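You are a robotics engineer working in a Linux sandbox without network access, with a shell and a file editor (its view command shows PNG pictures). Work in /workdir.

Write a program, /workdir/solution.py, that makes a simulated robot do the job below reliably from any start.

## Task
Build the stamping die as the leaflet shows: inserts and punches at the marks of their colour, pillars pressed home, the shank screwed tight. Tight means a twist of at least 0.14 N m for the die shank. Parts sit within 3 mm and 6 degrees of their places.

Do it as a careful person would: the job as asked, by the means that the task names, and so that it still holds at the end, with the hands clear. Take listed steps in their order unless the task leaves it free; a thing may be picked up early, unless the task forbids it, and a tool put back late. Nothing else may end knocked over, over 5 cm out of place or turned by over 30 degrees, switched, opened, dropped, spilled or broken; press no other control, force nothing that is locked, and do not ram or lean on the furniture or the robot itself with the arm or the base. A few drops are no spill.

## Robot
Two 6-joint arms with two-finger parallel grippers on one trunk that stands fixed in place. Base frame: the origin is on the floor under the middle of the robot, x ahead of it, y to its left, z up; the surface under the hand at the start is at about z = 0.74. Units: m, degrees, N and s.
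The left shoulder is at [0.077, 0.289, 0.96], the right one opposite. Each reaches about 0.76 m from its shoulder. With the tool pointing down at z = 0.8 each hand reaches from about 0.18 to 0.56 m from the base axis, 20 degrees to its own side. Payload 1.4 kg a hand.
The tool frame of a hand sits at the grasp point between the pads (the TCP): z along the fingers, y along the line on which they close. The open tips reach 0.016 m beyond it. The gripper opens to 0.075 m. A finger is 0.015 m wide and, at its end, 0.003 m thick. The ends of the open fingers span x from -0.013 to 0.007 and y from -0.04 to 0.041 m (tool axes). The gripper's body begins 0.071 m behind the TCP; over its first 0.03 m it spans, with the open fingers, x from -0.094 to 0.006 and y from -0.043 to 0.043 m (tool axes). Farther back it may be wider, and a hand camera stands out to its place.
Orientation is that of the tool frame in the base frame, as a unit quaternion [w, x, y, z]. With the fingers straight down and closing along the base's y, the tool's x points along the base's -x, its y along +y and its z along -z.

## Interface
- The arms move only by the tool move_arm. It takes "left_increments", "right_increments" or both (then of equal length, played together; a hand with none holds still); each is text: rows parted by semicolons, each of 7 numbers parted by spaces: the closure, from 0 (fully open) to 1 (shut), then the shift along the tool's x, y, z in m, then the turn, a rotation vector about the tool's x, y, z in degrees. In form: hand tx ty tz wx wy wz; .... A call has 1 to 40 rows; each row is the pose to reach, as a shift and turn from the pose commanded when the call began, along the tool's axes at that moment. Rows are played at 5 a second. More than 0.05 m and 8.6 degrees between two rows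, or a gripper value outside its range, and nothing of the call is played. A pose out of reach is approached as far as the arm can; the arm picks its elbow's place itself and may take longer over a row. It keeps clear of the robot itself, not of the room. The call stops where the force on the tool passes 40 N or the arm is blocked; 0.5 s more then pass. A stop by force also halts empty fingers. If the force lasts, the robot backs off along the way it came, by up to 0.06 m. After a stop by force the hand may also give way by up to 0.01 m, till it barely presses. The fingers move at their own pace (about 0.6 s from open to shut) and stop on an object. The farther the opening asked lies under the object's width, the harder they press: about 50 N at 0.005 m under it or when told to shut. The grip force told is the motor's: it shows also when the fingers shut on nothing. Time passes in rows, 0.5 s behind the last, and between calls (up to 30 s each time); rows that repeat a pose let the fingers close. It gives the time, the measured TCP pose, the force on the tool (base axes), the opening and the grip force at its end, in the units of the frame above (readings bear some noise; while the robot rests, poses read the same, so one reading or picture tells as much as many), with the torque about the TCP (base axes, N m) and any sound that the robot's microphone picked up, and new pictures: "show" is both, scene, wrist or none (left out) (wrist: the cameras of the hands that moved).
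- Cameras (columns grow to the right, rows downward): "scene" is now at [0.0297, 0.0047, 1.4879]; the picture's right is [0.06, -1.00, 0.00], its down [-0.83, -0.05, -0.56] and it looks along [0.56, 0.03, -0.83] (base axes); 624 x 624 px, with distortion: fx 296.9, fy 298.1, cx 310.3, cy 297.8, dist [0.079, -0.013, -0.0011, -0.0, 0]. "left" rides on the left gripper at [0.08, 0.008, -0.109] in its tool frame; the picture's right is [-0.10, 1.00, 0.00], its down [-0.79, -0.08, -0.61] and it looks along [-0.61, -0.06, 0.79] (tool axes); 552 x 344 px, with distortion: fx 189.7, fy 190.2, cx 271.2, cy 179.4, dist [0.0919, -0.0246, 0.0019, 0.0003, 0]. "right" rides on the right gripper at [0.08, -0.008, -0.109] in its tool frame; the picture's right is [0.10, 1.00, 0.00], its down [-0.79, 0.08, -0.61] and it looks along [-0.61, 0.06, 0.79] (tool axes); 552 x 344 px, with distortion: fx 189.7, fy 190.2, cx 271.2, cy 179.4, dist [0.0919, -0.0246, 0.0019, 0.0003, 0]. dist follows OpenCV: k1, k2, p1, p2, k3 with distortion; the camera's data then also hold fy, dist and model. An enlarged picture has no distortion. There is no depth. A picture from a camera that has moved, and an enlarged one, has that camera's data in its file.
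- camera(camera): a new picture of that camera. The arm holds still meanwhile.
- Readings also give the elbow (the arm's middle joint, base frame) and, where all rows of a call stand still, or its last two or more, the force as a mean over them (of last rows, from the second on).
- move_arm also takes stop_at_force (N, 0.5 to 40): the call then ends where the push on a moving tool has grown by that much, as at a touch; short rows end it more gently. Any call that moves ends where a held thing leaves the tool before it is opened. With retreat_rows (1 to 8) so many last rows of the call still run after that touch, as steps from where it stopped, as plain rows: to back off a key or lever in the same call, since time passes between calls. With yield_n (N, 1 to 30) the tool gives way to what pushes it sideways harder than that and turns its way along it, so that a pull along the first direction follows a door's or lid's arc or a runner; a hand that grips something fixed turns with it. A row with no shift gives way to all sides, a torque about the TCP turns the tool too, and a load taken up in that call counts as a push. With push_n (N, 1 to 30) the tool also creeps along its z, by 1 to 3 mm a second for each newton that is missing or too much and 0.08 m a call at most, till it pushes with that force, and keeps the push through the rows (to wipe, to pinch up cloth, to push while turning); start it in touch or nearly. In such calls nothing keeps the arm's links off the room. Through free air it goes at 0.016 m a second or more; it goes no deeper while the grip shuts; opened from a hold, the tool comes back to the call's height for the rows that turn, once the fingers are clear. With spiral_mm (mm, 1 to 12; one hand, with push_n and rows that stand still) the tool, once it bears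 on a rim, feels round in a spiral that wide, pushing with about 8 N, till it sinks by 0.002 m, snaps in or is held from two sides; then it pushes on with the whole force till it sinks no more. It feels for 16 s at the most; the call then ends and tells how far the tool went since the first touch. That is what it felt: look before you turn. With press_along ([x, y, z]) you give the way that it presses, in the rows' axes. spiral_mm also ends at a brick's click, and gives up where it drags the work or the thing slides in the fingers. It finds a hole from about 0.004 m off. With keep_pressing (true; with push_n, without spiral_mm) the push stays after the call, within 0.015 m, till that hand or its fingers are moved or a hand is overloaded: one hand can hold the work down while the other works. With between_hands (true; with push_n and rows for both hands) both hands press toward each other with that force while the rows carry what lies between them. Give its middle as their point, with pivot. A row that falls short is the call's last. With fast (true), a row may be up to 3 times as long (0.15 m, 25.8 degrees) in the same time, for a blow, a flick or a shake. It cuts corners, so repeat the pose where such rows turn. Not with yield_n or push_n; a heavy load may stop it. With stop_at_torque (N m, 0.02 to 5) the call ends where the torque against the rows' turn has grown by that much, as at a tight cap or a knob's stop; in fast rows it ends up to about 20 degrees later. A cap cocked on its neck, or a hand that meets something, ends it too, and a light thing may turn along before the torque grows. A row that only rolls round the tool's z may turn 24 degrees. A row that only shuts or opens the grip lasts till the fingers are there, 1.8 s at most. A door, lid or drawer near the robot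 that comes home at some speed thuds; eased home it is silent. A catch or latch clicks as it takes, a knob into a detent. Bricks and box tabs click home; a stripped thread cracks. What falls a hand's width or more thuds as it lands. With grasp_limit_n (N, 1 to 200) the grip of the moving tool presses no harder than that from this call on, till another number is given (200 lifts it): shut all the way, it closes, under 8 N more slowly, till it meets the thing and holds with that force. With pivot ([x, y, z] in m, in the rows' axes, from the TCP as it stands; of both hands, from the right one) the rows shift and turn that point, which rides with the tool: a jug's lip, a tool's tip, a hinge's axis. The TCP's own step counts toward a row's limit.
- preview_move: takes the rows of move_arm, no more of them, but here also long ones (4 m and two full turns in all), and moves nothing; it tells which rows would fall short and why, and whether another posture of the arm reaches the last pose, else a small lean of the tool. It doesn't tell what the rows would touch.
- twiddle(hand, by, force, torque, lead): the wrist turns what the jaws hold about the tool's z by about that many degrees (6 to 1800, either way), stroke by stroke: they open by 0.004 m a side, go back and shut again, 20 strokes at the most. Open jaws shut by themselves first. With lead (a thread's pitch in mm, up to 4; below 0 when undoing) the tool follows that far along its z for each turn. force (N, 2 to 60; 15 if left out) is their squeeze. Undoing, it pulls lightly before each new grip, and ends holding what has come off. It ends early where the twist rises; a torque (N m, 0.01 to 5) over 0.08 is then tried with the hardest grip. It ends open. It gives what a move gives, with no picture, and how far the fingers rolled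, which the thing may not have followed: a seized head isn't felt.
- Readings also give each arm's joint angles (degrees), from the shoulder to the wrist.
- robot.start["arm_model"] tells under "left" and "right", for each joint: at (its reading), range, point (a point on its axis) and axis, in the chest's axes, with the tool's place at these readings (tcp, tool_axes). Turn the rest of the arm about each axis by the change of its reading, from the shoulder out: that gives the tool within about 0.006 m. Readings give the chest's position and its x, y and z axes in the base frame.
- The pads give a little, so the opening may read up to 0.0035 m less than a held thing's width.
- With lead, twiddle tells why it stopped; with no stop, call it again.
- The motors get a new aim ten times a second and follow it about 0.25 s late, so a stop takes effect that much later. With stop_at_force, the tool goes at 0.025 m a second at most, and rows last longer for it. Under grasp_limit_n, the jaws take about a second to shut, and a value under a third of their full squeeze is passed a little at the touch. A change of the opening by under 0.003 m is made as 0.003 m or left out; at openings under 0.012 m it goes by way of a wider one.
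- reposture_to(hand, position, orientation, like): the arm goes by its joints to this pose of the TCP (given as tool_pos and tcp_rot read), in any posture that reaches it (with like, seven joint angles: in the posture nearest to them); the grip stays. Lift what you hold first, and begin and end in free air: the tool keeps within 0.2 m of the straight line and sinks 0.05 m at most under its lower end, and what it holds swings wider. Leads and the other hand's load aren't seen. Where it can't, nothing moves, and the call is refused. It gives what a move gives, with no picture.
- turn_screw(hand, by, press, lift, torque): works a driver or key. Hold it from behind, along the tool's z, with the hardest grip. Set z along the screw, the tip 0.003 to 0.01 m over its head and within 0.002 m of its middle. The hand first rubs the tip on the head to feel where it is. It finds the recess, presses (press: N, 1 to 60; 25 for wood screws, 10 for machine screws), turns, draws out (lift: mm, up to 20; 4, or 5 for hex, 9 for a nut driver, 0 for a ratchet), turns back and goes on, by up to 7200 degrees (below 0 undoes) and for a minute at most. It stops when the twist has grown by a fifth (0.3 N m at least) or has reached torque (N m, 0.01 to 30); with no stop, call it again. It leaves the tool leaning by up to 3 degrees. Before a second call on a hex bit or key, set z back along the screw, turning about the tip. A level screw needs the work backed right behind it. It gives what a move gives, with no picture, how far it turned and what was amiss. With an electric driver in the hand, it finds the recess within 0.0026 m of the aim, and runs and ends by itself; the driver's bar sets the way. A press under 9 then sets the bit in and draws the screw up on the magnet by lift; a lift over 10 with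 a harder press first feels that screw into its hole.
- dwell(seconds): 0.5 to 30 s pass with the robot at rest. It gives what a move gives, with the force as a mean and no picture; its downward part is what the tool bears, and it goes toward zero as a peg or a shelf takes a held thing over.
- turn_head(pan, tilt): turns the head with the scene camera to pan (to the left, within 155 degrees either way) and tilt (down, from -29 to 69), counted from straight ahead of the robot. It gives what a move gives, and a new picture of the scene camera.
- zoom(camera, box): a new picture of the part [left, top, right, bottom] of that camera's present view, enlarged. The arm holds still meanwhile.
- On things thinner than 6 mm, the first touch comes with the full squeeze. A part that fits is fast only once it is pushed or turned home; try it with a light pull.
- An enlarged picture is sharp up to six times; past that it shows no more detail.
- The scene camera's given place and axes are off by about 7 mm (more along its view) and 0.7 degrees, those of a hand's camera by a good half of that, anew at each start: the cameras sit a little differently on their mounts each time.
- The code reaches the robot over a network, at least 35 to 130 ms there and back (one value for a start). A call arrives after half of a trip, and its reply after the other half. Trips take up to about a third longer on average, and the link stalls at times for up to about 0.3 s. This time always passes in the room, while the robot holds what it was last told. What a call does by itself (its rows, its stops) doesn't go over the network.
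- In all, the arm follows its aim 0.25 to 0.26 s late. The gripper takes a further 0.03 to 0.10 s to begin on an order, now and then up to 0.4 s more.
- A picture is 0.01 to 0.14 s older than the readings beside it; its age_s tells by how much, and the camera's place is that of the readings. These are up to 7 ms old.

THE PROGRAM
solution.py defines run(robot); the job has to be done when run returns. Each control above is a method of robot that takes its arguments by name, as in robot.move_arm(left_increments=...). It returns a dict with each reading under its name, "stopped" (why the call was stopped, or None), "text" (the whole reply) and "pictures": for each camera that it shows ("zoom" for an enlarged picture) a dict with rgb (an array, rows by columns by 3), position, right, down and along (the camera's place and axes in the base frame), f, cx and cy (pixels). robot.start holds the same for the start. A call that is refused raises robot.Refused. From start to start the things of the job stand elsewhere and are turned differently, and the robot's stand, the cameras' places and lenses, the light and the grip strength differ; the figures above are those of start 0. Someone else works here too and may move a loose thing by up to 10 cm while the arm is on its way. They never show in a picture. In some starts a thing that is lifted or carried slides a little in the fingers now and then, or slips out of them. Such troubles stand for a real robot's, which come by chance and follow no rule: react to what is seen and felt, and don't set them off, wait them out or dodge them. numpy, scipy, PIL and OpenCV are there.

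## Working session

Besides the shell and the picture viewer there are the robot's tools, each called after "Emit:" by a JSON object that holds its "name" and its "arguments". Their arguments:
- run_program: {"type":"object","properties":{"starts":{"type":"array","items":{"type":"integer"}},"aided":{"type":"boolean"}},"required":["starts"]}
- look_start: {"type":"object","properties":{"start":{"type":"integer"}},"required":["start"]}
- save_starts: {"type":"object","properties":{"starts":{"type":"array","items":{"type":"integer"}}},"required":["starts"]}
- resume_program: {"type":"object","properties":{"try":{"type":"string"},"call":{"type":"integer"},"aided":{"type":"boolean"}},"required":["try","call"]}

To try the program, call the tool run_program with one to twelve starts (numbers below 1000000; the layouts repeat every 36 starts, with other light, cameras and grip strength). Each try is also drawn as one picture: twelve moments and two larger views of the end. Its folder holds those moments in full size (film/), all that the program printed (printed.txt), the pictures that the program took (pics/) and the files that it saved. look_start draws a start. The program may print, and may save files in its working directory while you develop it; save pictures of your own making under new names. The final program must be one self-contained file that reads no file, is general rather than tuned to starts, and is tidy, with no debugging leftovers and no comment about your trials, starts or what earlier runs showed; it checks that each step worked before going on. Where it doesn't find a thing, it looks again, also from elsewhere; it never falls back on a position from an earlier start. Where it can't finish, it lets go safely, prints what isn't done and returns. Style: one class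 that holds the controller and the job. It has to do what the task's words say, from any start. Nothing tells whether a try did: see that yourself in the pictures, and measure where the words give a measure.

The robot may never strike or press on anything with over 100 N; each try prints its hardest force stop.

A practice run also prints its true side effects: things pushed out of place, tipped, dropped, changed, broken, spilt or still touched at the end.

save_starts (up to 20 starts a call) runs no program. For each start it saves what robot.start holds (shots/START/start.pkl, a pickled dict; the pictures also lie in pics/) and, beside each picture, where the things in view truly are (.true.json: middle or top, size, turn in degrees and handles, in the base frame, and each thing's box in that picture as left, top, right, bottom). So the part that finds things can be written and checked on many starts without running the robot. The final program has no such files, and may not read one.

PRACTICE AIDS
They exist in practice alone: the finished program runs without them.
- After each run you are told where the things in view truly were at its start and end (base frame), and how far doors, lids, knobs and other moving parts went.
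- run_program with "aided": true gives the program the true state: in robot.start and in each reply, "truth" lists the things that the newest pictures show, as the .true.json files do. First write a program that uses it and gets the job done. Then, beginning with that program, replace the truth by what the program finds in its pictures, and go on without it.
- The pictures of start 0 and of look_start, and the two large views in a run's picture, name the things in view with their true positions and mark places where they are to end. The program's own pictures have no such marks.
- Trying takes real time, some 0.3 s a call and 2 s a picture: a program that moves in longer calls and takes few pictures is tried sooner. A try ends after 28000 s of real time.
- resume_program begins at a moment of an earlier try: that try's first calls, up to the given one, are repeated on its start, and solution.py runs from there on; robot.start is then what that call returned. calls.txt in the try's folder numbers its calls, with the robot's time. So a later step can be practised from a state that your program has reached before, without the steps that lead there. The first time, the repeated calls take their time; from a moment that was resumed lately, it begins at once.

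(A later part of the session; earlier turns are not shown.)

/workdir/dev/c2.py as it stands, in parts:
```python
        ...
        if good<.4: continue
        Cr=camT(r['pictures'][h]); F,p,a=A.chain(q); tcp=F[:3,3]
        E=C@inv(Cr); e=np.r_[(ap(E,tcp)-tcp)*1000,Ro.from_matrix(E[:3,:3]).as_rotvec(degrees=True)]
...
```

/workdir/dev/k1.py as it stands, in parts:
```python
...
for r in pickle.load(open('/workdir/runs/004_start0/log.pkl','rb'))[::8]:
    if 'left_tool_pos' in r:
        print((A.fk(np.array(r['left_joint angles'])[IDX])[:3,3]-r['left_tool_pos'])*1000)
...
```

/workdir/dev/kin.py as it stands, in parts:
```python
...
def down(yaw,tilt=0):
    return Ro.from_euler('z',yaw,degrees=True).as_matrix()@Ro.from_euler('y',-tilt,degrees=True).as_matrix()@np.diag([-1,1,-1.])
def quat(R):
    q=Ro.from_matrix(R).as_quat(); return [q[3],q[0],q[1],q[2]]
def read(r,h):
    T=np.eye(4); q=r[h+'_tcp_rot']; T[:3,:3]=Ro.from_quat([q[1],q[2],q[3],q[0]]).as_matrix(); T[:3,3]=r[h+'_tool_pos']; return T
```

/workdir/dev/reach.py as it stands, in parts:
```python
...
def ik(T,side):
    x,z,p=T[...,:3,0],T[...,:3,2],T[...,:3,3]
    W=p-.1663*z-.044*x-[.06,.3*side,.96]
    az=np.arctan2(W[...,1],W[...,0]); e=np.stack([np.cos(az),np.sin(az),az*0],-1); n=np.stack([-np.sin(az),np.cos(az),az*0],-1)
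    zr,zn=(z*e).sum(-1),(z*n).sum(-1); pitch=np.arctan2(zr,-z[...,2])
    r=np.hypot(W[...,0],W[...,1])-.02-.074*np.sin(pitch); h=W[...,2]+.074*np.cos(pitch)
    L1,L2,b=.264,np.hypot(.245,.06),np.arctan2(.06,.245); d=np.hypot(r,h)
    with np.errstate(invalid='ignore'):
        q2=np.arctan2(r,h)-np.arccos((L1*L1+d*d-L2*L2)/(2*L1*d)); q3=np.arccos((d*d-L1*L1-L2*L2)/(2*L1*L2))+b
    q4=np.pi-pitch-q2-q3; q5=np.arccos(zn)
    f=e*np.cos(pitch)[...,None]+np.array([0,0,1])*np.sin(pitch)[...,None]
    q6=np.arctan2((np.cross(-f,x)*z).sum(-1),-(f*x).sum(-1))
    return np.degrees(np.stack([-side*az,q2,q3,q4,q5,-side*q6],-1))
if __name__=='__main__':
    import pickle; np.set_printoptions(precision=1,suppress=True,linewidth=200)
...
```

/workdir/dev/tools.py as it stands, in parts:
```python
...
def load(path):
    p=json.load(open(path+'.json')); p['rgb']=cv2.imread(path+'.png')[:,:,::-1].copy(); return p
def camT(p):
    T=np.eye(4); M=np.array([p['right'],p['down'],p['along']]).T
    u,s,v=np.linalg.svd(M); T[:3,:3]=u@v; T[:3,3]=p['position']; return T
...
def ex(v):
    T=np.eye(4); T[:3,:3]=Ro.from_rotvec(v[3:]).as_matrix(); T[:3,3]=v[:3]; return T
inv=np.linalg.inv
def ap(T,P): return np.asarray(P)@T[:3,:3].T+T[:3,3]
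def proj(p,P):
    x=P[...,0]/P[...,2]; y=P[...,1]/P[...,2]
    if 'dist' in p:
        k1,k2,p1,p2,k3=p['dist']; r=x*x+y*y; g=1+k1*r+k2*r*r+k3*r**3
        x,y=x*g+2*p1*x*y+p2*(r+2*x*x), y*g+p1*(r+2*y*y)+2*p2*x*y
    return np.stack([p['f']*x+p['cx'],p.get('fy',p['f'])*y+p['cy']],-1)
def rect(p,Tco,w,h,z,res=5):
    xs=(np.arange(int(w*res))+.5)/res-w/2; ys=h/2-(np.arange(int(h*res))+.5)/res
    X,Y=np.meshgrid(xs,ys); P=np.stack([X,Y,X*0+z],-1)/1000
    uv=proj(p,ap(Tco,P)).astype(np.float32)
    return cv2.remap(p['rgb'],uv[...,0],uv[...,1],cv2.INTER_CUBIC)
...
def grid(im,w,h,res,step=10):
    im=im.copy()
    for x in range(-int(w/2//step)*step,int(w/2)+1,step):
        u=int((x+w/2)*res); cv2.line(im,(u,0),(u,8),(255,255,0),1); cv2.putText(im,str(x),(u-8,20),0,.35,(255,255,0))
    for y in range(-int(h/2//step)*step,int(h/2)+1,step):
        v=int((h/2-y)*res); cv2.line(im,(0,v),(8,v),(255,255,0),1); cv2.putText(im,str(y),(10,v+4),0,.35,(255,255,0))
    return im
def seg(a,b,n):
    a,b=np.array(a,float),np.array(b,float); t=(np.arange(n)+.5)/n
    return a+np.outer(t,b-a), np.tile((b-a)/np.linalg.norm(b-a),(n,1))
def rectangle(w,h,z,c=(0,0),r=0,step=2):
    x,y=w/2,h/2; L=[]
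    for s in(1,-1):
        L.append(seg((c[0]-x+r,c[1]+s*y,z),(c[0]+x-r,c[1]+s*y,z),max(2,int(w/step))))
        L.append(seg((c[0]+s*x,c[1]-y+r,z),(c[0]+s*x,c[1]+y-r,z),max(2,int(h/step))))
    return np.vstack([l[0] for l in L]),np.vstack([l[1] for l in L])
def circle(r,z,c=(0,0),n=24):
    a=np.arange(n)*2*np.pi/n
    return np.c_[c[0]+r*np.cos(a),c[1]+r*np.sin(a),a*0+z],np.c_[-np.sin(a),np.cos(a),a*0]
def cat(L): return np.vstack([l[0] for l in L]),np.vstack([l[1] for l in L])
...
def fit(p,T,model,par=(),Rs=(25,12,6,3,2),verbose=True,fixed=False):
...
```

```bash
cd /workdir/dev; sed -i 's/q5=np.arccos(zn)/q5=np.arccos(-side*zn)/' reach.py; cat > ex.py <<'EOF'
import numpy as np, pickle, time
from kin import *; from tools import *; from reach import ik
class Ex:
    def __init__(s,robot):
        s.r=robot; s.log=[]; s.last=robot.start; s.n=0; s.rec('start',robot.start); s.n=0
    def rec(s,tag,r):
        s.n+=1
        d={k:v for k,v in r.items() if k not in('pictures','truth','text')}; d['tag']=tag; d['n']=s.n
        d['pictures']={c:{k:v for k,v in p.items() if k!='rgb'} for c,p in r.get('pictures',{}).items()}
        if 'left_tool_pos' in r: s.last=r
        s.log.append(d); return r
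    def T(s,p,yaw,tilt=0):
        T=np.eye(4); T[:3,:3]=down(yaw,tilt); T[:3,3]=p; return T
    def rep(s,h,T):
        q=ik(T,1 if h=='left' else -1)
        return s.rec('rep',s.r.reposture_to(hand=h,position=T[:3,3].tolist(),orientation=quat(T[:3,:3]),like=np.insert(q,2,0).tolist()))
    def go(s,h,T,c,n=None,**k):
        D=inv(read(s.last,h))@T; v=np.r_[D[:3,3],Ro.from_matrix(D[:3,:3]).as_rotvec(degrees=True)]
        n=n or int(max(np.linalg.norm(v[:3])/.02,np.linalg.norm(v[3:])/5))+1
        return s.rows(h,[np.r_[c,v*(i+1)/n] for i in range(n)],**k)
    def rows(s,h,rows,**k):
        r=s.rec('move',s.r.move_arm(**{h+'_increments':';'.join(' '.join(f'{x:.5f}' for x in row) for row in rows)},**k))
        print(s.n,r['time_s'],r[h+'_tool_pos'],r[h+'_tcp_rot'],r[h+'_contact_force'],r[h+'_torque'],r[h+'_opening'],r[h+'_gripper_force'],r['stopped'])
        return r
    def zoom(s,cam,box): return s.rec('zoom',s.r.zoom(camera=cam,box=[int(b) for b in box]))['pictures']['zoom']
    def zoomat(s,cam,P,w):
        p=s.rec('cam',s.r.camera(camera=cam))['pictures'][cam]; u,v=proj(p,ap(inv(camT(p)),np.array(P))); H,W=p['rgb'].shape[:2]; h=w*H/W
        u=np.clip(u,w/2,W-w/2); v=np.clip(v,h/2,H-h/2)
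        z=s.zoom(cam,[u-w/2,v-h/2,u+w/2,v+h/2]); print('zoom',s.n,P); return z
    def save(s): pickle.dump(s.log,open('log.pkl','wb'))
EOF
python3 - <<'EOF'
from tools import *
p=load('/workdir/runs/003_start0/pics/008_zoom'); C=camT(p)
def bp(u,v,z):
    d=C[:3,:3]@[(u-p['cx'])/p['f'],(v-p['cy'])/p['f'],1]; return (C[:3,3]+d*(z-C[2,3])/d[2]).round(3)
print('holder',bp(125,337,.754),bp(295,358,.754),'top',bp(213,122,.756),bp(347,160,.756))
EOF
cat > ../solution.py <<'EOF'
import sys; sys.path.insert(0,'/workdir/dev')
from ex import *
def run(robot):
    e=Ex(robot); t0=time.time()
    park={'left':[0.15,0.55,1.0],'right':[0.15,-0.55,1.0]}
    for h in park: e.rep(h,e.T(park[h],0))
    # fingers
    for h,p in(('right',[.25,-.42,.86]),):
        e.rep(h,e.T(p,0))
        for c in(0,.3,.6,.85,1):
            e.rows(h,[[c,0,0,0,0,0,0]]*2); e.zoom(h,[190,135,352,236]); e.zoom(h,[120,130,420,317])
        e.rows(h,[[0,0,0,0,0,0,0]]*2)
    def view(h,P,yaw,tilt,d,w,up=.045):
        T=e.T([0,0,0],yaw,tilt); cam=np.array([.08,0,-.109]); v=np.array([up,0,0.02])-cam
        T[:3,3]=np.array(P)-T[:3,:3]@(cam+v/np.linalg.norm(v)*d)
        try: e.rep(h,T)
        except Exception as x: print('refused',P,x); return
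        e.rows(h,[[0]*7]); e.zoomat(h,P,w)
    view('right',[.343,-.253,.752],0,15,.16,92)
    view('right',[.352,-.135,.752],30,15,.16,92)
    view('right',[.408,-.101,.756],30,20,.16,92)
    view('right',[.427,-.047,.751],30,20,.17,92)
    view('right',[.54,-.366,.79],0,30,.18,92,.03)
    view('right',[.54,-.30,.79],0,30,.18,120,.03)
    view('right',[.54,-.22,.79],0,30,.18,120,.03)
    view('right',[.54,-.136,.80],10,30,.23,180,.03)
    view('right',[.54,-.24,.79],0,20,.28,300,.03)
    e.rep('right',e.T(park['right'],0))
    view('left',[.302,.34,.75],5,10,.2,240)
    view('left',[.41,.25,.754],0,10,.2,240)
    view('left',[.58,.26,.756],-10,30,.22,220,.03)
    view('left',[.591,.126,.754],-30,30,.22,150,.03)
    view('left',[.366,.093,.764],-58,5,.2,260)
    view('left',[.366,.093,.764],-58,5,.2,130)
    view('left',[.366+.066*np.cos(np.radians(32)),.093+.066*np.sin(np.radians(32)),.764],-58,0,.18,92,.07)
    print('wall',time.time()-t0)
    # lift the shoe by its slots
    T=e.T([.366,.093,.83],32); e.rep('left',T); e.rows('left',[[.41,0,0,0,0,0,0]]*3,show='both')
    T[2,3]=.785; e.go('left',T,.41); e.go('left',T,.41,show='both'); e.zoom('left',[170,100,370,225])
    e.save()
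EOF
```

```text
holder [0.421 0.353 0.754] [0.404 0.221 0.754] top [0.625 0.338 0.756] [0.583 0.211 0.756]
```

Emit:
{"name": "run_program", "arguments": {"starts": [0], "aided": true}}

```text
start 0: the program ran to its end; ended at 49 s after 89 calls; force stops 0; side effects: none; picture: runs/006_start0/film.png
truly, at the start (base frame, m): die shoe middle [0.366, 0.093, 0.752], turned -148.0 degrees; strip guide middle [0.702, 0.436, 0.754], turned 39.0 degrees; die spring middle [0.634, -0.172, 0.756], turned -119.0 degrees; bronze bush middle [0.427, -0.047, 0.751], turned 161.0 degrees; strip guide middle [0.591, 0.126, 0.754], turned 46.0 degrees; die spring middle [0.408, -0.101, 0.756], turned 20.0 degrees; bronze bush middle [0.653, -0.251, 0.751], turned -141.0 degrees; pilot insert middle [0.343, -0.253, 0.752], turned 129.0 degrees; pilot punch middle [0.54, -0.282, 0.778], turned -90.0 degrees; slot insert middle [0.582, -0.015, 0.752], turned 54.0 degrees; slot punch middle [0.54, -0.199, 0.779], turned -90.0 degrees; form insert middle [0.407, -0.179, 0.752], turned 7.0 degrees; form punch middle [0.54, -0.324, 0.778], turned -90.0 degrees; parting insert middle [0.352, -0.135, 0.752], turned -119.0 degrees; parting punch middle [0.54, -0.24, 0.778], turned -90.0 degrees; stripper plate middle [0.302, 0.34, 0.745], turned -85.0 degrees
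truly, at the end (base frame, m): die shoe middle [0.366, 0.093, 0.752], turned -148.0 degrees; strip guide middle [0.702, 0.436, 0.754], turned 39.0 degrees; die spring middle [0.634, -0.172, 0.756], turned -119.0 degrees; bronze bush middle [0.427, -0.047, 0.751], turned 161.0 degrees; strip guide middle [0.591, 0.126, 0.754], turned 46.0 degrees; die spring middle [0.408, -0.101, 0.756], turned 20.0 degrees; bronze bush middle [0.653, -0.251, 0.751], turned -141.0 degrees; pilot insert middle [0.343, -0.253, 0.752], turned 129.0 degrees; pilot punch middle [0.54, -0.282, 0.778], turned -90.0 degrees; slot insert middle [0.582, -0.015, 0.752], turned 54.0 degrees; slot punch middle [0.54, -0.199, 0.779], turned -90.0 degrees; form insert middle [0.407, -0.179, 0.752], turned 7.0 degrees; form punch middle [0.54, -0.324, 0.778], turned -90.0 degrees; parting insert middle [0.352, -0.135, 0.752], turned -119.0 degrees; parting punch middle [0.54, -0.24, 0.778], turned -90.0 degrees; stripper plate middle [0.302, 0.34, 0.745], turned -85.0 degrees
02] 0.0749 0.0 None
zoom 27 [0.352, -0.135, 0.752]
29 17.4 [0.4258, -0.0917, 0.8128] [0.168, -0.254, 0.951, 0.045] [0.1, 0.3, 0.3] [-0.01, 0.01, 0.03] 0.0749 0.0 None
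zoom 31 [0.408, -0.101, 0.756]
33 19.2 [0.4393, -0.0406, 0.8171] [0.169, -0.254, 0.951, 0.047] [-0.7, -0.6, 0.5] [0.05, 0.01, 0.01] 0.0749 0.1 None
zoom 35 [0.427, -0.047, 0.751]
37 21.3 [0.5222, -0.3695, 0.8455] [0.256, 0.004, 0.967, -0.004] [-0.2, -0.2, -0.8] [-0.05, -0.03, -0.02] 0.0749 0.0 None
zoom 39 [0.54, -0.366, 0.79]
41 23.1 [0.5242, -0.3002, 0.846] [0.258, -0.002, 0.966, 0.002] [-0.1, -0.5, 0.9] [-0.02, 0.01, 0.03] 0.0749 0.0 None
zoom 43 [0.54, -0.3, 0.79]
45 24.9 [0.5236, -0.2193, 0.8508] [0.262, -0.002, 0.965, 0.003] [-0.5, 0.0, 0.1] [0.02, -0.01, 0.01] 0.0749 0.1 None
zoom 47 [0.54, -0.22, 0.79]
49 26.7 [0.488, -0.1444, 0.8888] [0.262, -0.084, 0.961, 0.025] [1.1, 0.5, 1.1] [-0.01, -0.04, -0.02] 0.0749 0.1 None
zoom 51 [0.54, -0.136, 0.8]
53 28.5 [0.4672, -0.2406, 0.923] [0.171, 0.001, 0.985, -0.003] [-0.7, -0.3, -0.6] [-0.03, -0.04, -0.01] 0.0749 0.0 None
zoom 55 [0.54, -0.24, 0.79]
58 32.3 [0.3176, 0.3416, 0.8401] [0.094, -0.042, 0.995, 0.004] [0.0, 0.4, 0.5] [-0.02, 0.0, 0.0] 0.0749 0.1 None
zoom 60 [0.302, 0.34, 0.75]
62 34.3 [0.422, 0.2496, 0.8425] [0.088, 0.002, 0.996, -0.004] [-1.7, 0.8, 0.0] [0.01, 0.0, -0.04] 0.0749 0.0 None
zoom 64 [0.41, 0.25, 0.754]
66 36.1 [0.5316, 0.2676, 0.8408] [0.257, 0.084, 0.963, -0.021] [-1.3, 0.5, 0.3] [0.0, 0.01, 0.0] 0.0749 0.1 None
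zoom 68 [0.58, 0.26, 0.756]
70 38.0 [0.549, 0.149, 0.8401] [0.254, 0.246, 0.933, -0.067] [-1.4, -0.2, -0.3] [0.03, 0.0, -0.01] 0.0749 0.1 None
zoom 72 [0.591, 0.126, 0.754]
74 39.9 [0.3757, 0.0718, 0.8485] [0.038, 0.486, 0.873, -0.027] [1.6, -0.5, 0.1] [-0.01, -0.01, 0.0] 0.0749 0.0 None
zoom 76 [0.366, 0.093, 0.764]
78 41.5 [0.3757, 0.0719, 0.8485] [0.038, 0.486, 0.873, -0.027] [0.3, -0.2, 0.9] [0.0, 0.02, 0.03] 0.0749 0.0 None
zoom 80 [0.366, 0.093, 0.764]
82 43.6 [0.4554, 0.0708, 0.8364] [0.001, 0.486, 0.874, -0.003] [-2.0, 1.1, 0.2] [-0.01, 0.0, 0.02] 0.0749 0.1 None
zoom 84 [np.float64(0.4219711743463241), np.float64(0.1279746714393915), 0.764]
wall 41.79528331756592
86 46.5 [0.3661, 0.0922, 0.8279] [-0.001, -0.273, 0.962, 0.001] [0.6, -0.4, -1.4] [0.03, -0.02, -0.01] 0.0439 0.0 None
87 47.6 [0.3662, 0.0923, 0.7898] [0.003, -0.275, 0.961, -0.005] [1.3, -1.0, 0.4] [0.0, 0.0, 0.01] 0.0439 0.0 None
88 48.4 [0.3652, 0.0942, 0.7854] [0.0, -0.277, 0.961, 0.0] [-1.0, -0.7, 0.0] [0.0, 0.03, -0.01] 0.0439 0.0 None
```

```bash
cd /workdir/dev; cat > mont.py <<'EOF'
import sys,cv2,numpy as np,glob
def mont(files,cols,out,scale=1):
    ims=[cv2.imread(f) for f in files]; h=max(i.shape[0] for i in ims); w=max(i.shape[1] for i in ims)
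    M=np.zeros((h*((len(ims)+cols-1)//cols),w*cols,3),np.uint8)
    for k,(i,f) in enumerate(zip(ims,files)):
        cv2.putText(i,f.split('/')[-1][:-4],(4,16),0,.5,(0,255,255),1); M[k//cols*h:k//cols*h+i.shape[0],k%cols*w:k%cols*w+i.shape[1]]=i
    if scale!=1: M=cv2.resize(M,None,fx=scale,fy=scale,interpolation=cv2.INTER_AREA)
    cv2.imwrite(out,M)
if __name__=='__main__':
    run=sys.argv[1]; cols=int(sys.argv[2]); files=[f for n in sys.argv[3:] for f in sorted(glob.glob(f'/workdir/runs/{run}*/pics/{n.zfill(3) if n.isdigit() else n}*.png'))]
    mont(files,cols,'/workdir/out/m.png')
EOF
python3 mont.py 006 3 5 6 11 12 17 18 23 27 31 35 39 43; cp ../out/m.png ../out/m1.png; python3 mont.py 006 3 47 51 55 60 64 68 72 76 80 84 088_left 89
```

```text
(no output)
```

View /workdir/out/m1.png

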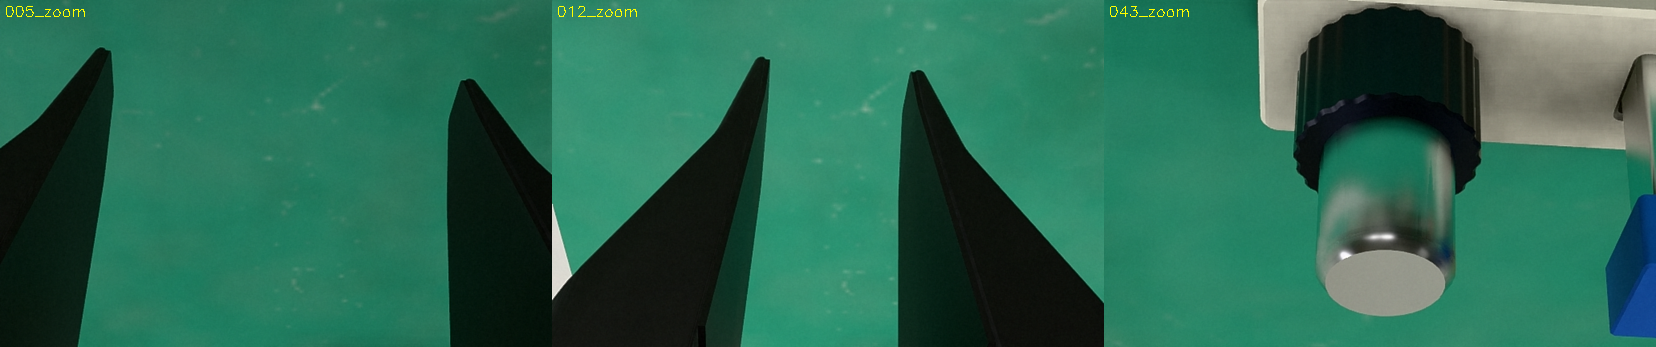

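View /workdir/out/m.png

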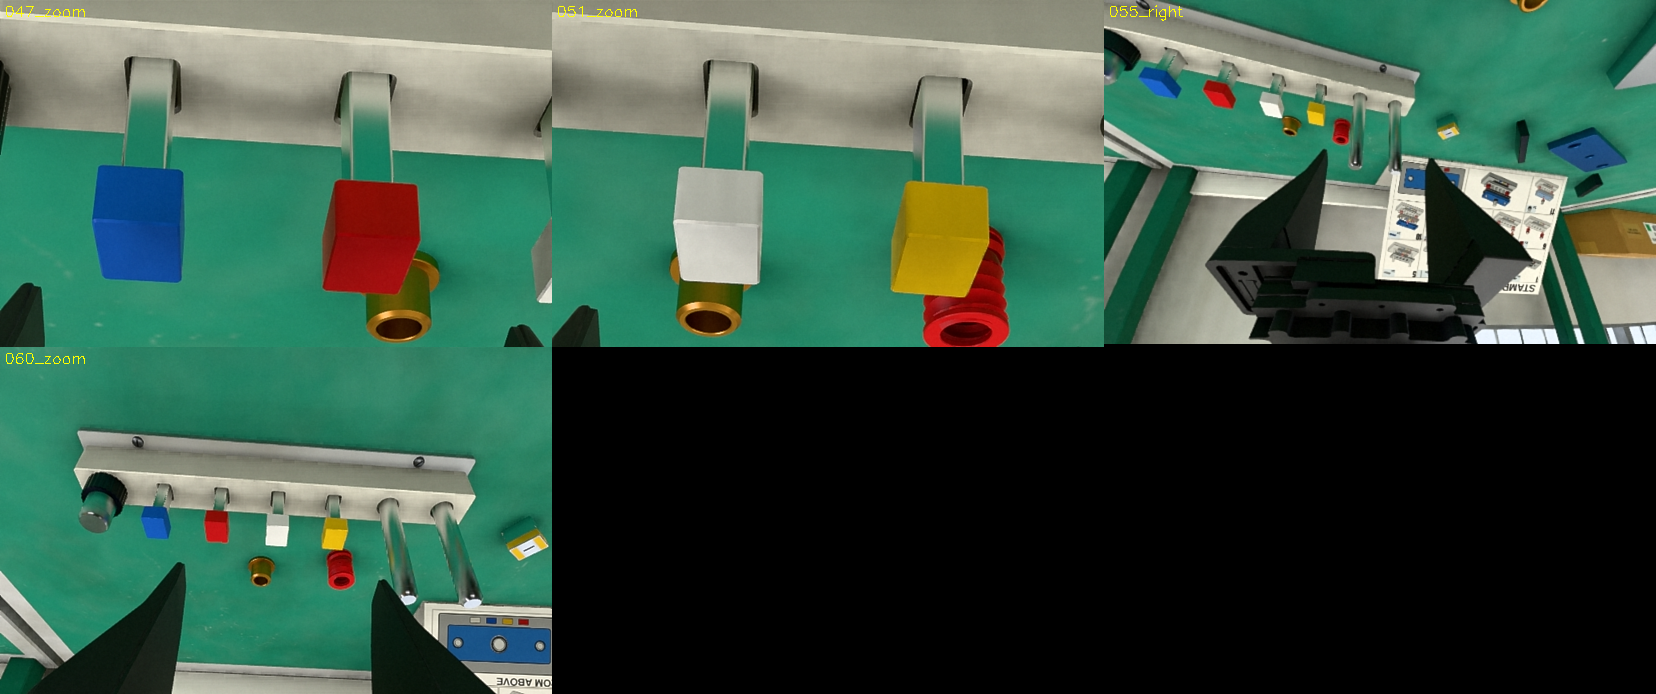

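```bash
cd /workdir/dev; ls ../runs/006_start0/pics | grep png | tr '\n' ' '; python3 - <<'EOF'
from mont import *
f=sorted(glob.glob('/workdir/runs/006_start0/pics/*zoom.png'))
mont([f[i] for i in (1,9,10,11,12,13)],3,'/workdir/out/m1.png')
mont([f[i] for i in (17,19,20,21,22,23,24,25,26)],3,'/workdir/out/m.png')
EOF
```

```text
000_left.png 000_right.png 000_scene.png 005_zoom.png 007_zoom.png 009_zoom.png 010_zoom.png 012_zoom.png 013_zoom.png 015_zoom.png 016_zoom.png 019_zoom.png 020_zoom.png 024_right.png 025_zoom.png 029_right.png 030_zoom.png 033_right.png 034_zoom.png 037_right.png 038_zoom.png 042_right.png 043_zoom.png 046_right.png 047_zoom.png 050_right.png 051_zoom.png 055_right.png 056_zoom.png 059_right.png 060_zoom.png 065_left.png 066_zoom.png 069_left.png 070_zoom.png 073_left.png 074_zoom.png 078_left.png 079_zoom.png 082_left.png 083_zoom.png 086_left.png 087_zoom.png 091_left.png 092_zoom.png 094_left.png 094_scene.png 096_left.png 096_scene.png 097_zoom.png 
```

View /workdir/out/m1.png

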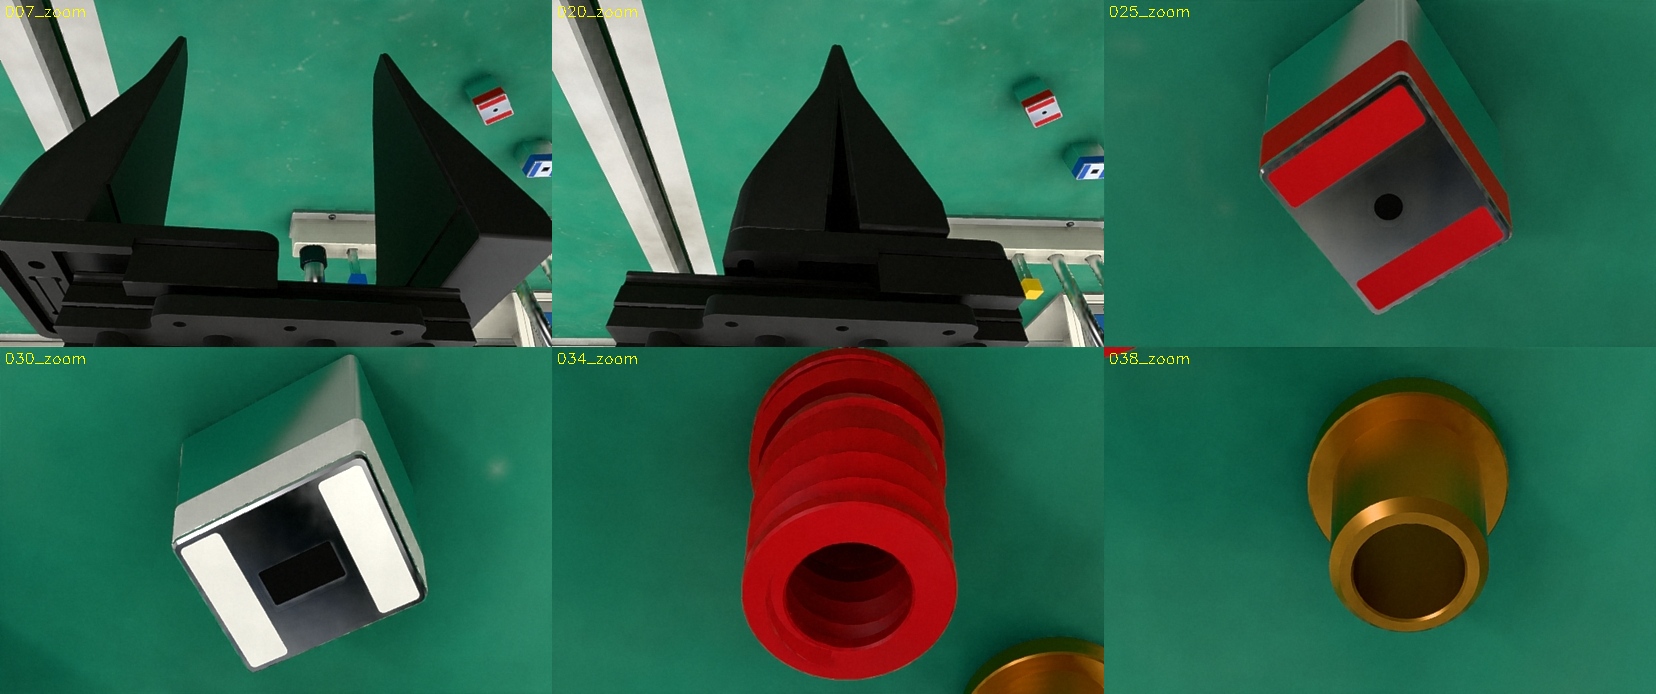

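View /workdir/out/m.png

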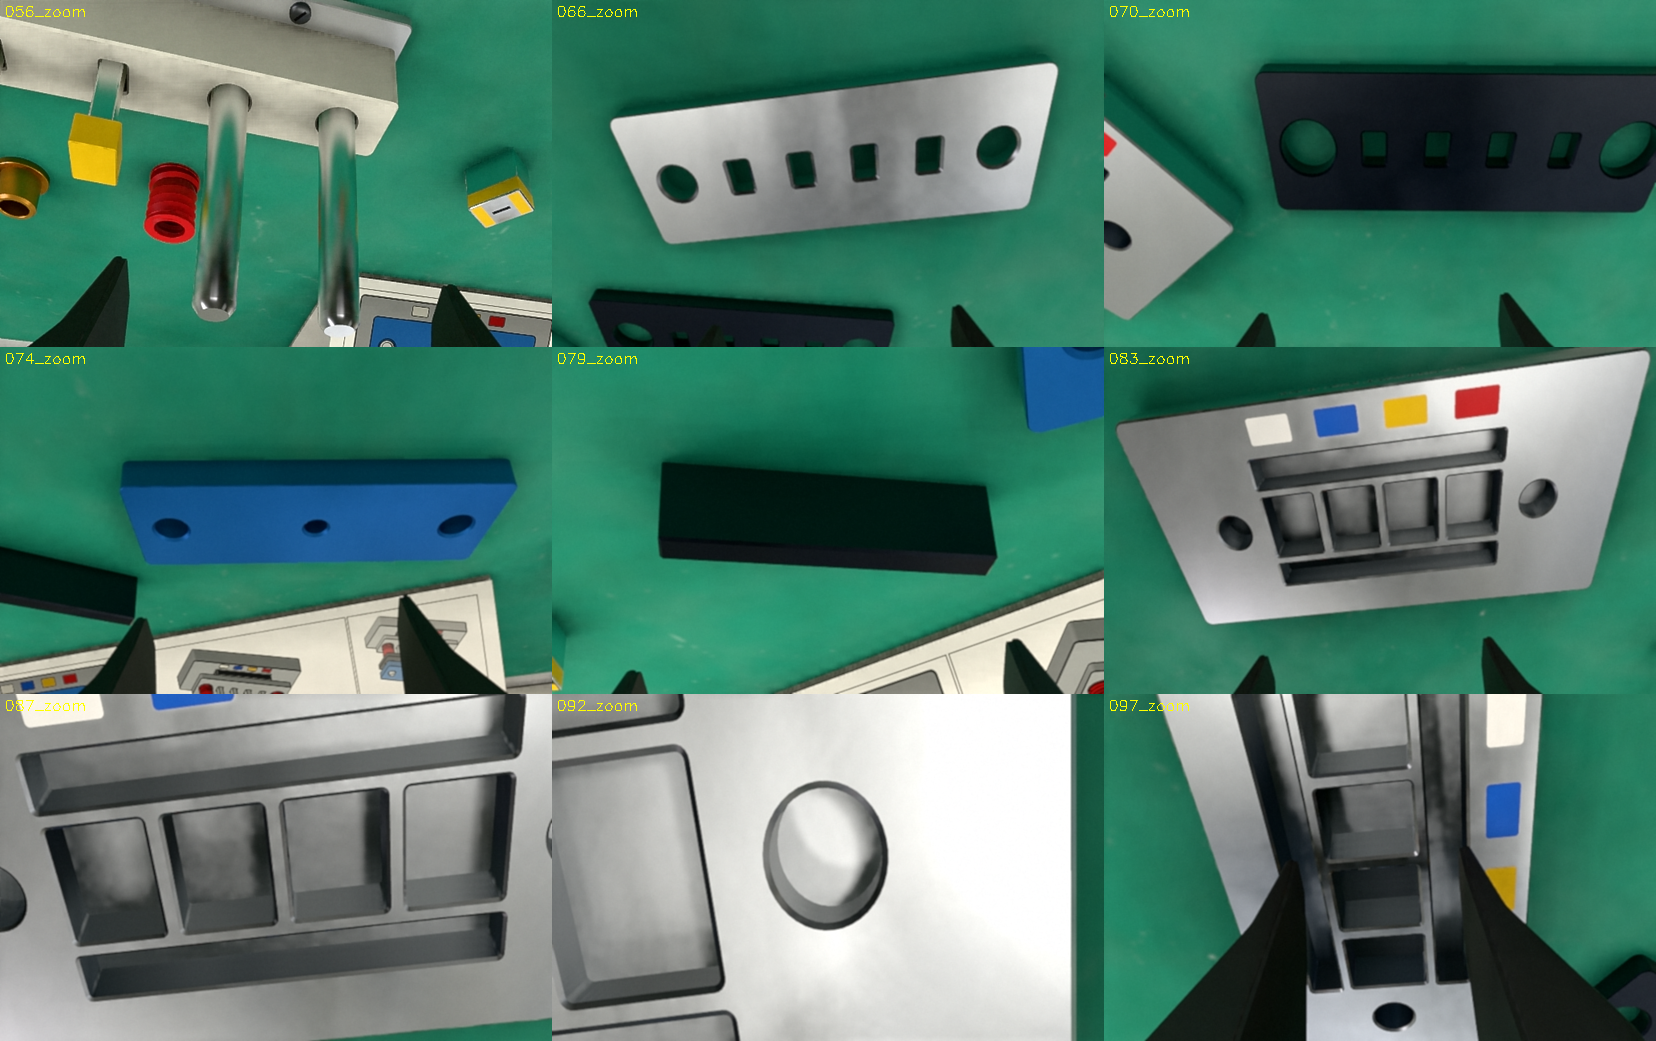

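```bash
cd /workdir/dev; cat > m2.py <<'EOF'
from tools import *
np.set_printoptions(precision=3,suppress=True,linewidth=170)
R='/workdir/runs/006_start0/pics/'
def pnp(p,P,uv,T=None):
    K=np.array([[p['f'],0,p['cx']],[0,p['f'],p['cy']],[0,0,1]])
    ok,r,t=cv2.solvePnP(np.array(P,float)/1000,np.array(uv,float),K,None,flags=cv2.SOLVEPNP_ITERATIVE)
    return ex(np.r_[t.ravel(),r.ravel()])
def show(p,T):
    W=camT(p)@T; print(W[:3,3],Ro.from_matrix(W[:3,:3]).as_euler('xyz',degrees=True))
def shoe(v):
    L=[rectangle(195.4,91.4,24,r=4,step=4)]
    for x in(-39,-13,13,39): L+= [rectangle(22.8,26.8,24,(x,0),2,4),rectangle(16,9,24,(x,-37),1,3)]
    for s in(-1,1): L+=[rectangle(102,12,24,(0,22.2*s),2,4),circle(7.7,24,(66*s,0))]
    return cat(L)
def shoe2(v):
    L=[rectangle(v[0],v[1],24,r=4,step=4)]
    for x in(-39,-13,13,39): L+= [rectangle(v[2],v[3],24,(x,0),2,2),rectangle(v[4],v[5],24,(x,v[6]),1,2)]
    for s in(-1,1): L+=[rectangle(v[7],v[8],24,(0,v[9]*s),2,3),circle(v[10],24,(v[11]*s,0))]
    return cat(L)
if __name__=='__main__':
    p=load(R+'083_zoom'); T=pnp(p,[(98,-46,24),(-98,-46,24),(-98,46,24),(98,46,24)],[(10,75),(548,2),(485,240),(104,278)])
    T,_=fit(p,T,shoe,Rs=(6,3,2,1.5)); show(p,T); T,v=fit(p,T,shoe2,[195.4,91.4,22.8,26.8,16,9,-37,102,12,22.2,7.7,66],Rs=(2,1.5,1.5))
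    a=grid(rect(p,T,210,100,24,6),210,100,6)
    p=load(R+'087_zoom'); T,_=fit(p,T,shoe,Rs=(4,3,2)); T,v=fit(p,T,shoe2,v,Rs=(3,2,1.5),fixed=True)
    b=grid(rect(p,T,105,50,24,12),105,50,12,2*2)
    save('r',np.vstack([a,b]))
    p=load(R+'066_zoom'); T=pnp(p,[(83,-28,10),(-83,-28,10),(-83,28,10),(83,28,10)],[(57,119),(508,62),(477,207),(112,245)])
    T,_=fit(p,T,lambda v:rectangle(165.6,55.6,10,r=4),Rs=(6,3,2,1.5)); show(p,T); a=grid(rect(p,T,210,70,10,6),210,70,6)
    p=load(R+'070_zoom'); T=pnp(p,[(83,-28,0),(66,0,0),(-66,0,0),(83,28,0),(-83,28,0)],[(151,73),(204,147),(525,150),(172,211),(541,212)])
    show(p,T); b=grid(rect(p,T,210,70,0,6),210,70,6)
    p=load(R+'074_zoom'); T=pnp(p,[(83,-28,0),(-83,-28,0),(-83,28,0),(83,28,0)],[(120,140),(519,136),(469,212),(145,217)])
    show(p,T); c=grid(rect(p,T,210,70,0,6),210,70,6)
    save('r2',np.vstack([a,b,c]))
EOF
python3 m2.py
```

```text
mad 0.28 par []
[0.366 0.094 0.741] [  -1.001    0.412 -147.235]Traceback (most recent call last):
  File "/workdir/dev/m2.py", line 22, in <module>
    T,_=fit(p,T,shoe,Rs=(6,3,2,1.5)); show(p,T); T,v=fit(p,T,shoe2,[195.4,91.4,22.8,26.8,16,9,-37,102,12,22.2,7.7,66],Rs=(2,1.5,1.5))
                                                     ~~~^^^^^^^^^^^^^^^^^^^^^^^^^^^^^^^^^^^^^^^^^^^^^^^^^^^^^^^^^^^^^^^^^^^^^^^^^^^^^
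  File "/workdir/dev/tools.py", line 63, in fit
    s=least_squares(f,np.r_[np.zeros(6),par],loss='cauchy',f_scale=R/5); T=T@ex(s.x[:6]/1000); par=s.x[6:]
    return func(*args, **kwargs)
    result = trf(vector_fun.fun, vector_fun.jac, x0, f0, J0, lb, ub, ftol, xtol,
                 gtol, max_nfev, x_scale, loss_function, tr_solver,
                 tr_options.copy(), verbose, callback=callback_wrapped)
    return trf_no_bounds(
        fun, jac, x0, f0, J0, ftol, xtol, gtol, max_nfev, x_scale,
        loss_function, tr_solver, tr_options, verbose, callback=callback)
    f_new = fun(x_new)
    self._update_fun()
    ~~~~~~~~~~~~~~~~^^
    self.f = self.fun_wrapped(xp_copy(self.x))
             ~~~~~~~~~~~~~~~~^^^^^^^^^^^^^^^^^
    return np.atleast_1d(self.fun(x))
                         ~~~~~~~~^^^
    return self.f(x, *self.args, **self.kwargs)
           ~~~~~~^^^^^^^^^^^^^^^^^^^^^^^^^^^^^^
  File "/workdir/dev/tools.py", line 62, in f
    P,_=model(v[6:]); return np.r_[(((proj(p,ap(T@ex(v[:6]/1000),P/1000))-q)*n).sum(1))[ok],v[:6]*(100 if fixed else 1e-3)]
                                      ~~~~~~~~~~~~~~~~~~~~~~~~~~~~~~~~~~~^~
ValueError: operands could not be broadcast together with shapes (672,2) (628,2) 
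```

View /workdir/out/r.png

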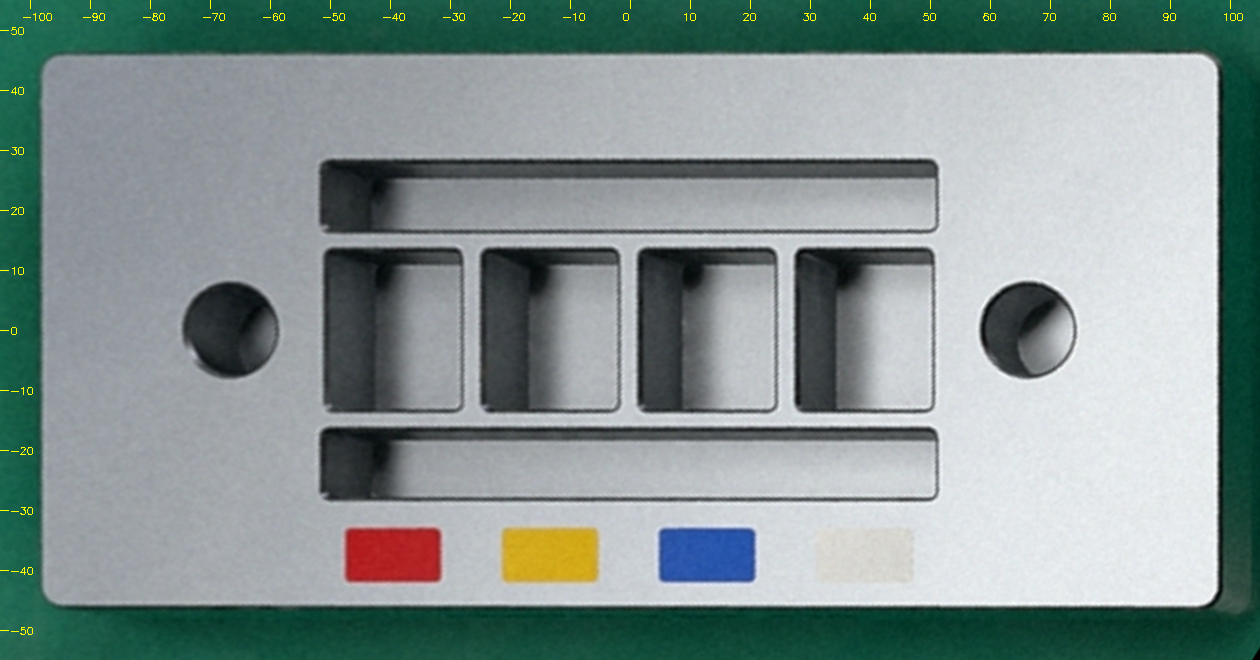

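View /workdir/out/r2.png

```text
The path /workdir/out/r2.png does not exist. Please provide a valid path.
```

```bash
cd /workdir/dev; sed -i 's|int(w/step)|int(w/step+.37)|; s|int(h/step)|int(h/step+.37)|' tools.py; python3 - <<'EOF'
import re
s=open('m2.py').read()
s=s.replace("L=[rectangle(v[0],v[1],24,r=4,step=4)]","L=[rectn(v[0],v[1],24,(0,0),4,40)]").replace("rectangle(v[2],v[3],24,(x,0),2,2),rectangle(v[4],v[5],24,(x,v[6]),1,2)","rectn(v[2],v[3],24,(x,0),2,12),rectn(v[4],v[5],24,(x,v[6]),1,6)").replace("rectangle(v[7],v[8],24,(0,v[9]*s),2,3)","rectn(v[7],v[8],24,(0,v[9]*s),2,20)")
open('m2.py','w').write(s)
open('tools.py','a').write('''
def rectn(w,h,z,c=(0,0),r=0,n=10):
    x,y=w/2,h/2; L=[]
    for s in(1,-1):
        L.append(seg((c[0]-x+r,c[1]+s*y,z),(c[0]+x-r,c[1]+s*y,z),n))
        L.append(seg((c[0]+s*x,c[1]-y+r,z),(c[0]+s*x,c[1]+y-r,z),n))
    return cat(L)
''')
EOF
python3 m2.py
```

```text
mad 0.27 par []
[0.366 0.094 0.741] [  -0.986    0.402 -147.236]
mad 0.24 par [195.32  90.92  22.94  27.45  15.81   8.87 -37.08 102.16  12.33  22.12   7.87  66.02]
mad 1.06 par []
mad 0.01 par [ 20928.08     91.03     22.24     27.38 117579.01  76429.17  -2554.38    101.42     12.32     22.06      7.99     66.61]
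mad 0.0 par []
[0.301 0.342 0.74 ] [ -0.841   0.987 -84.202]
[0.407 0.286 0.749] [  4.153   2.248 -95.138]
[0.596 0.275 0.752] [  -0.594    0.257 -106.987]
```

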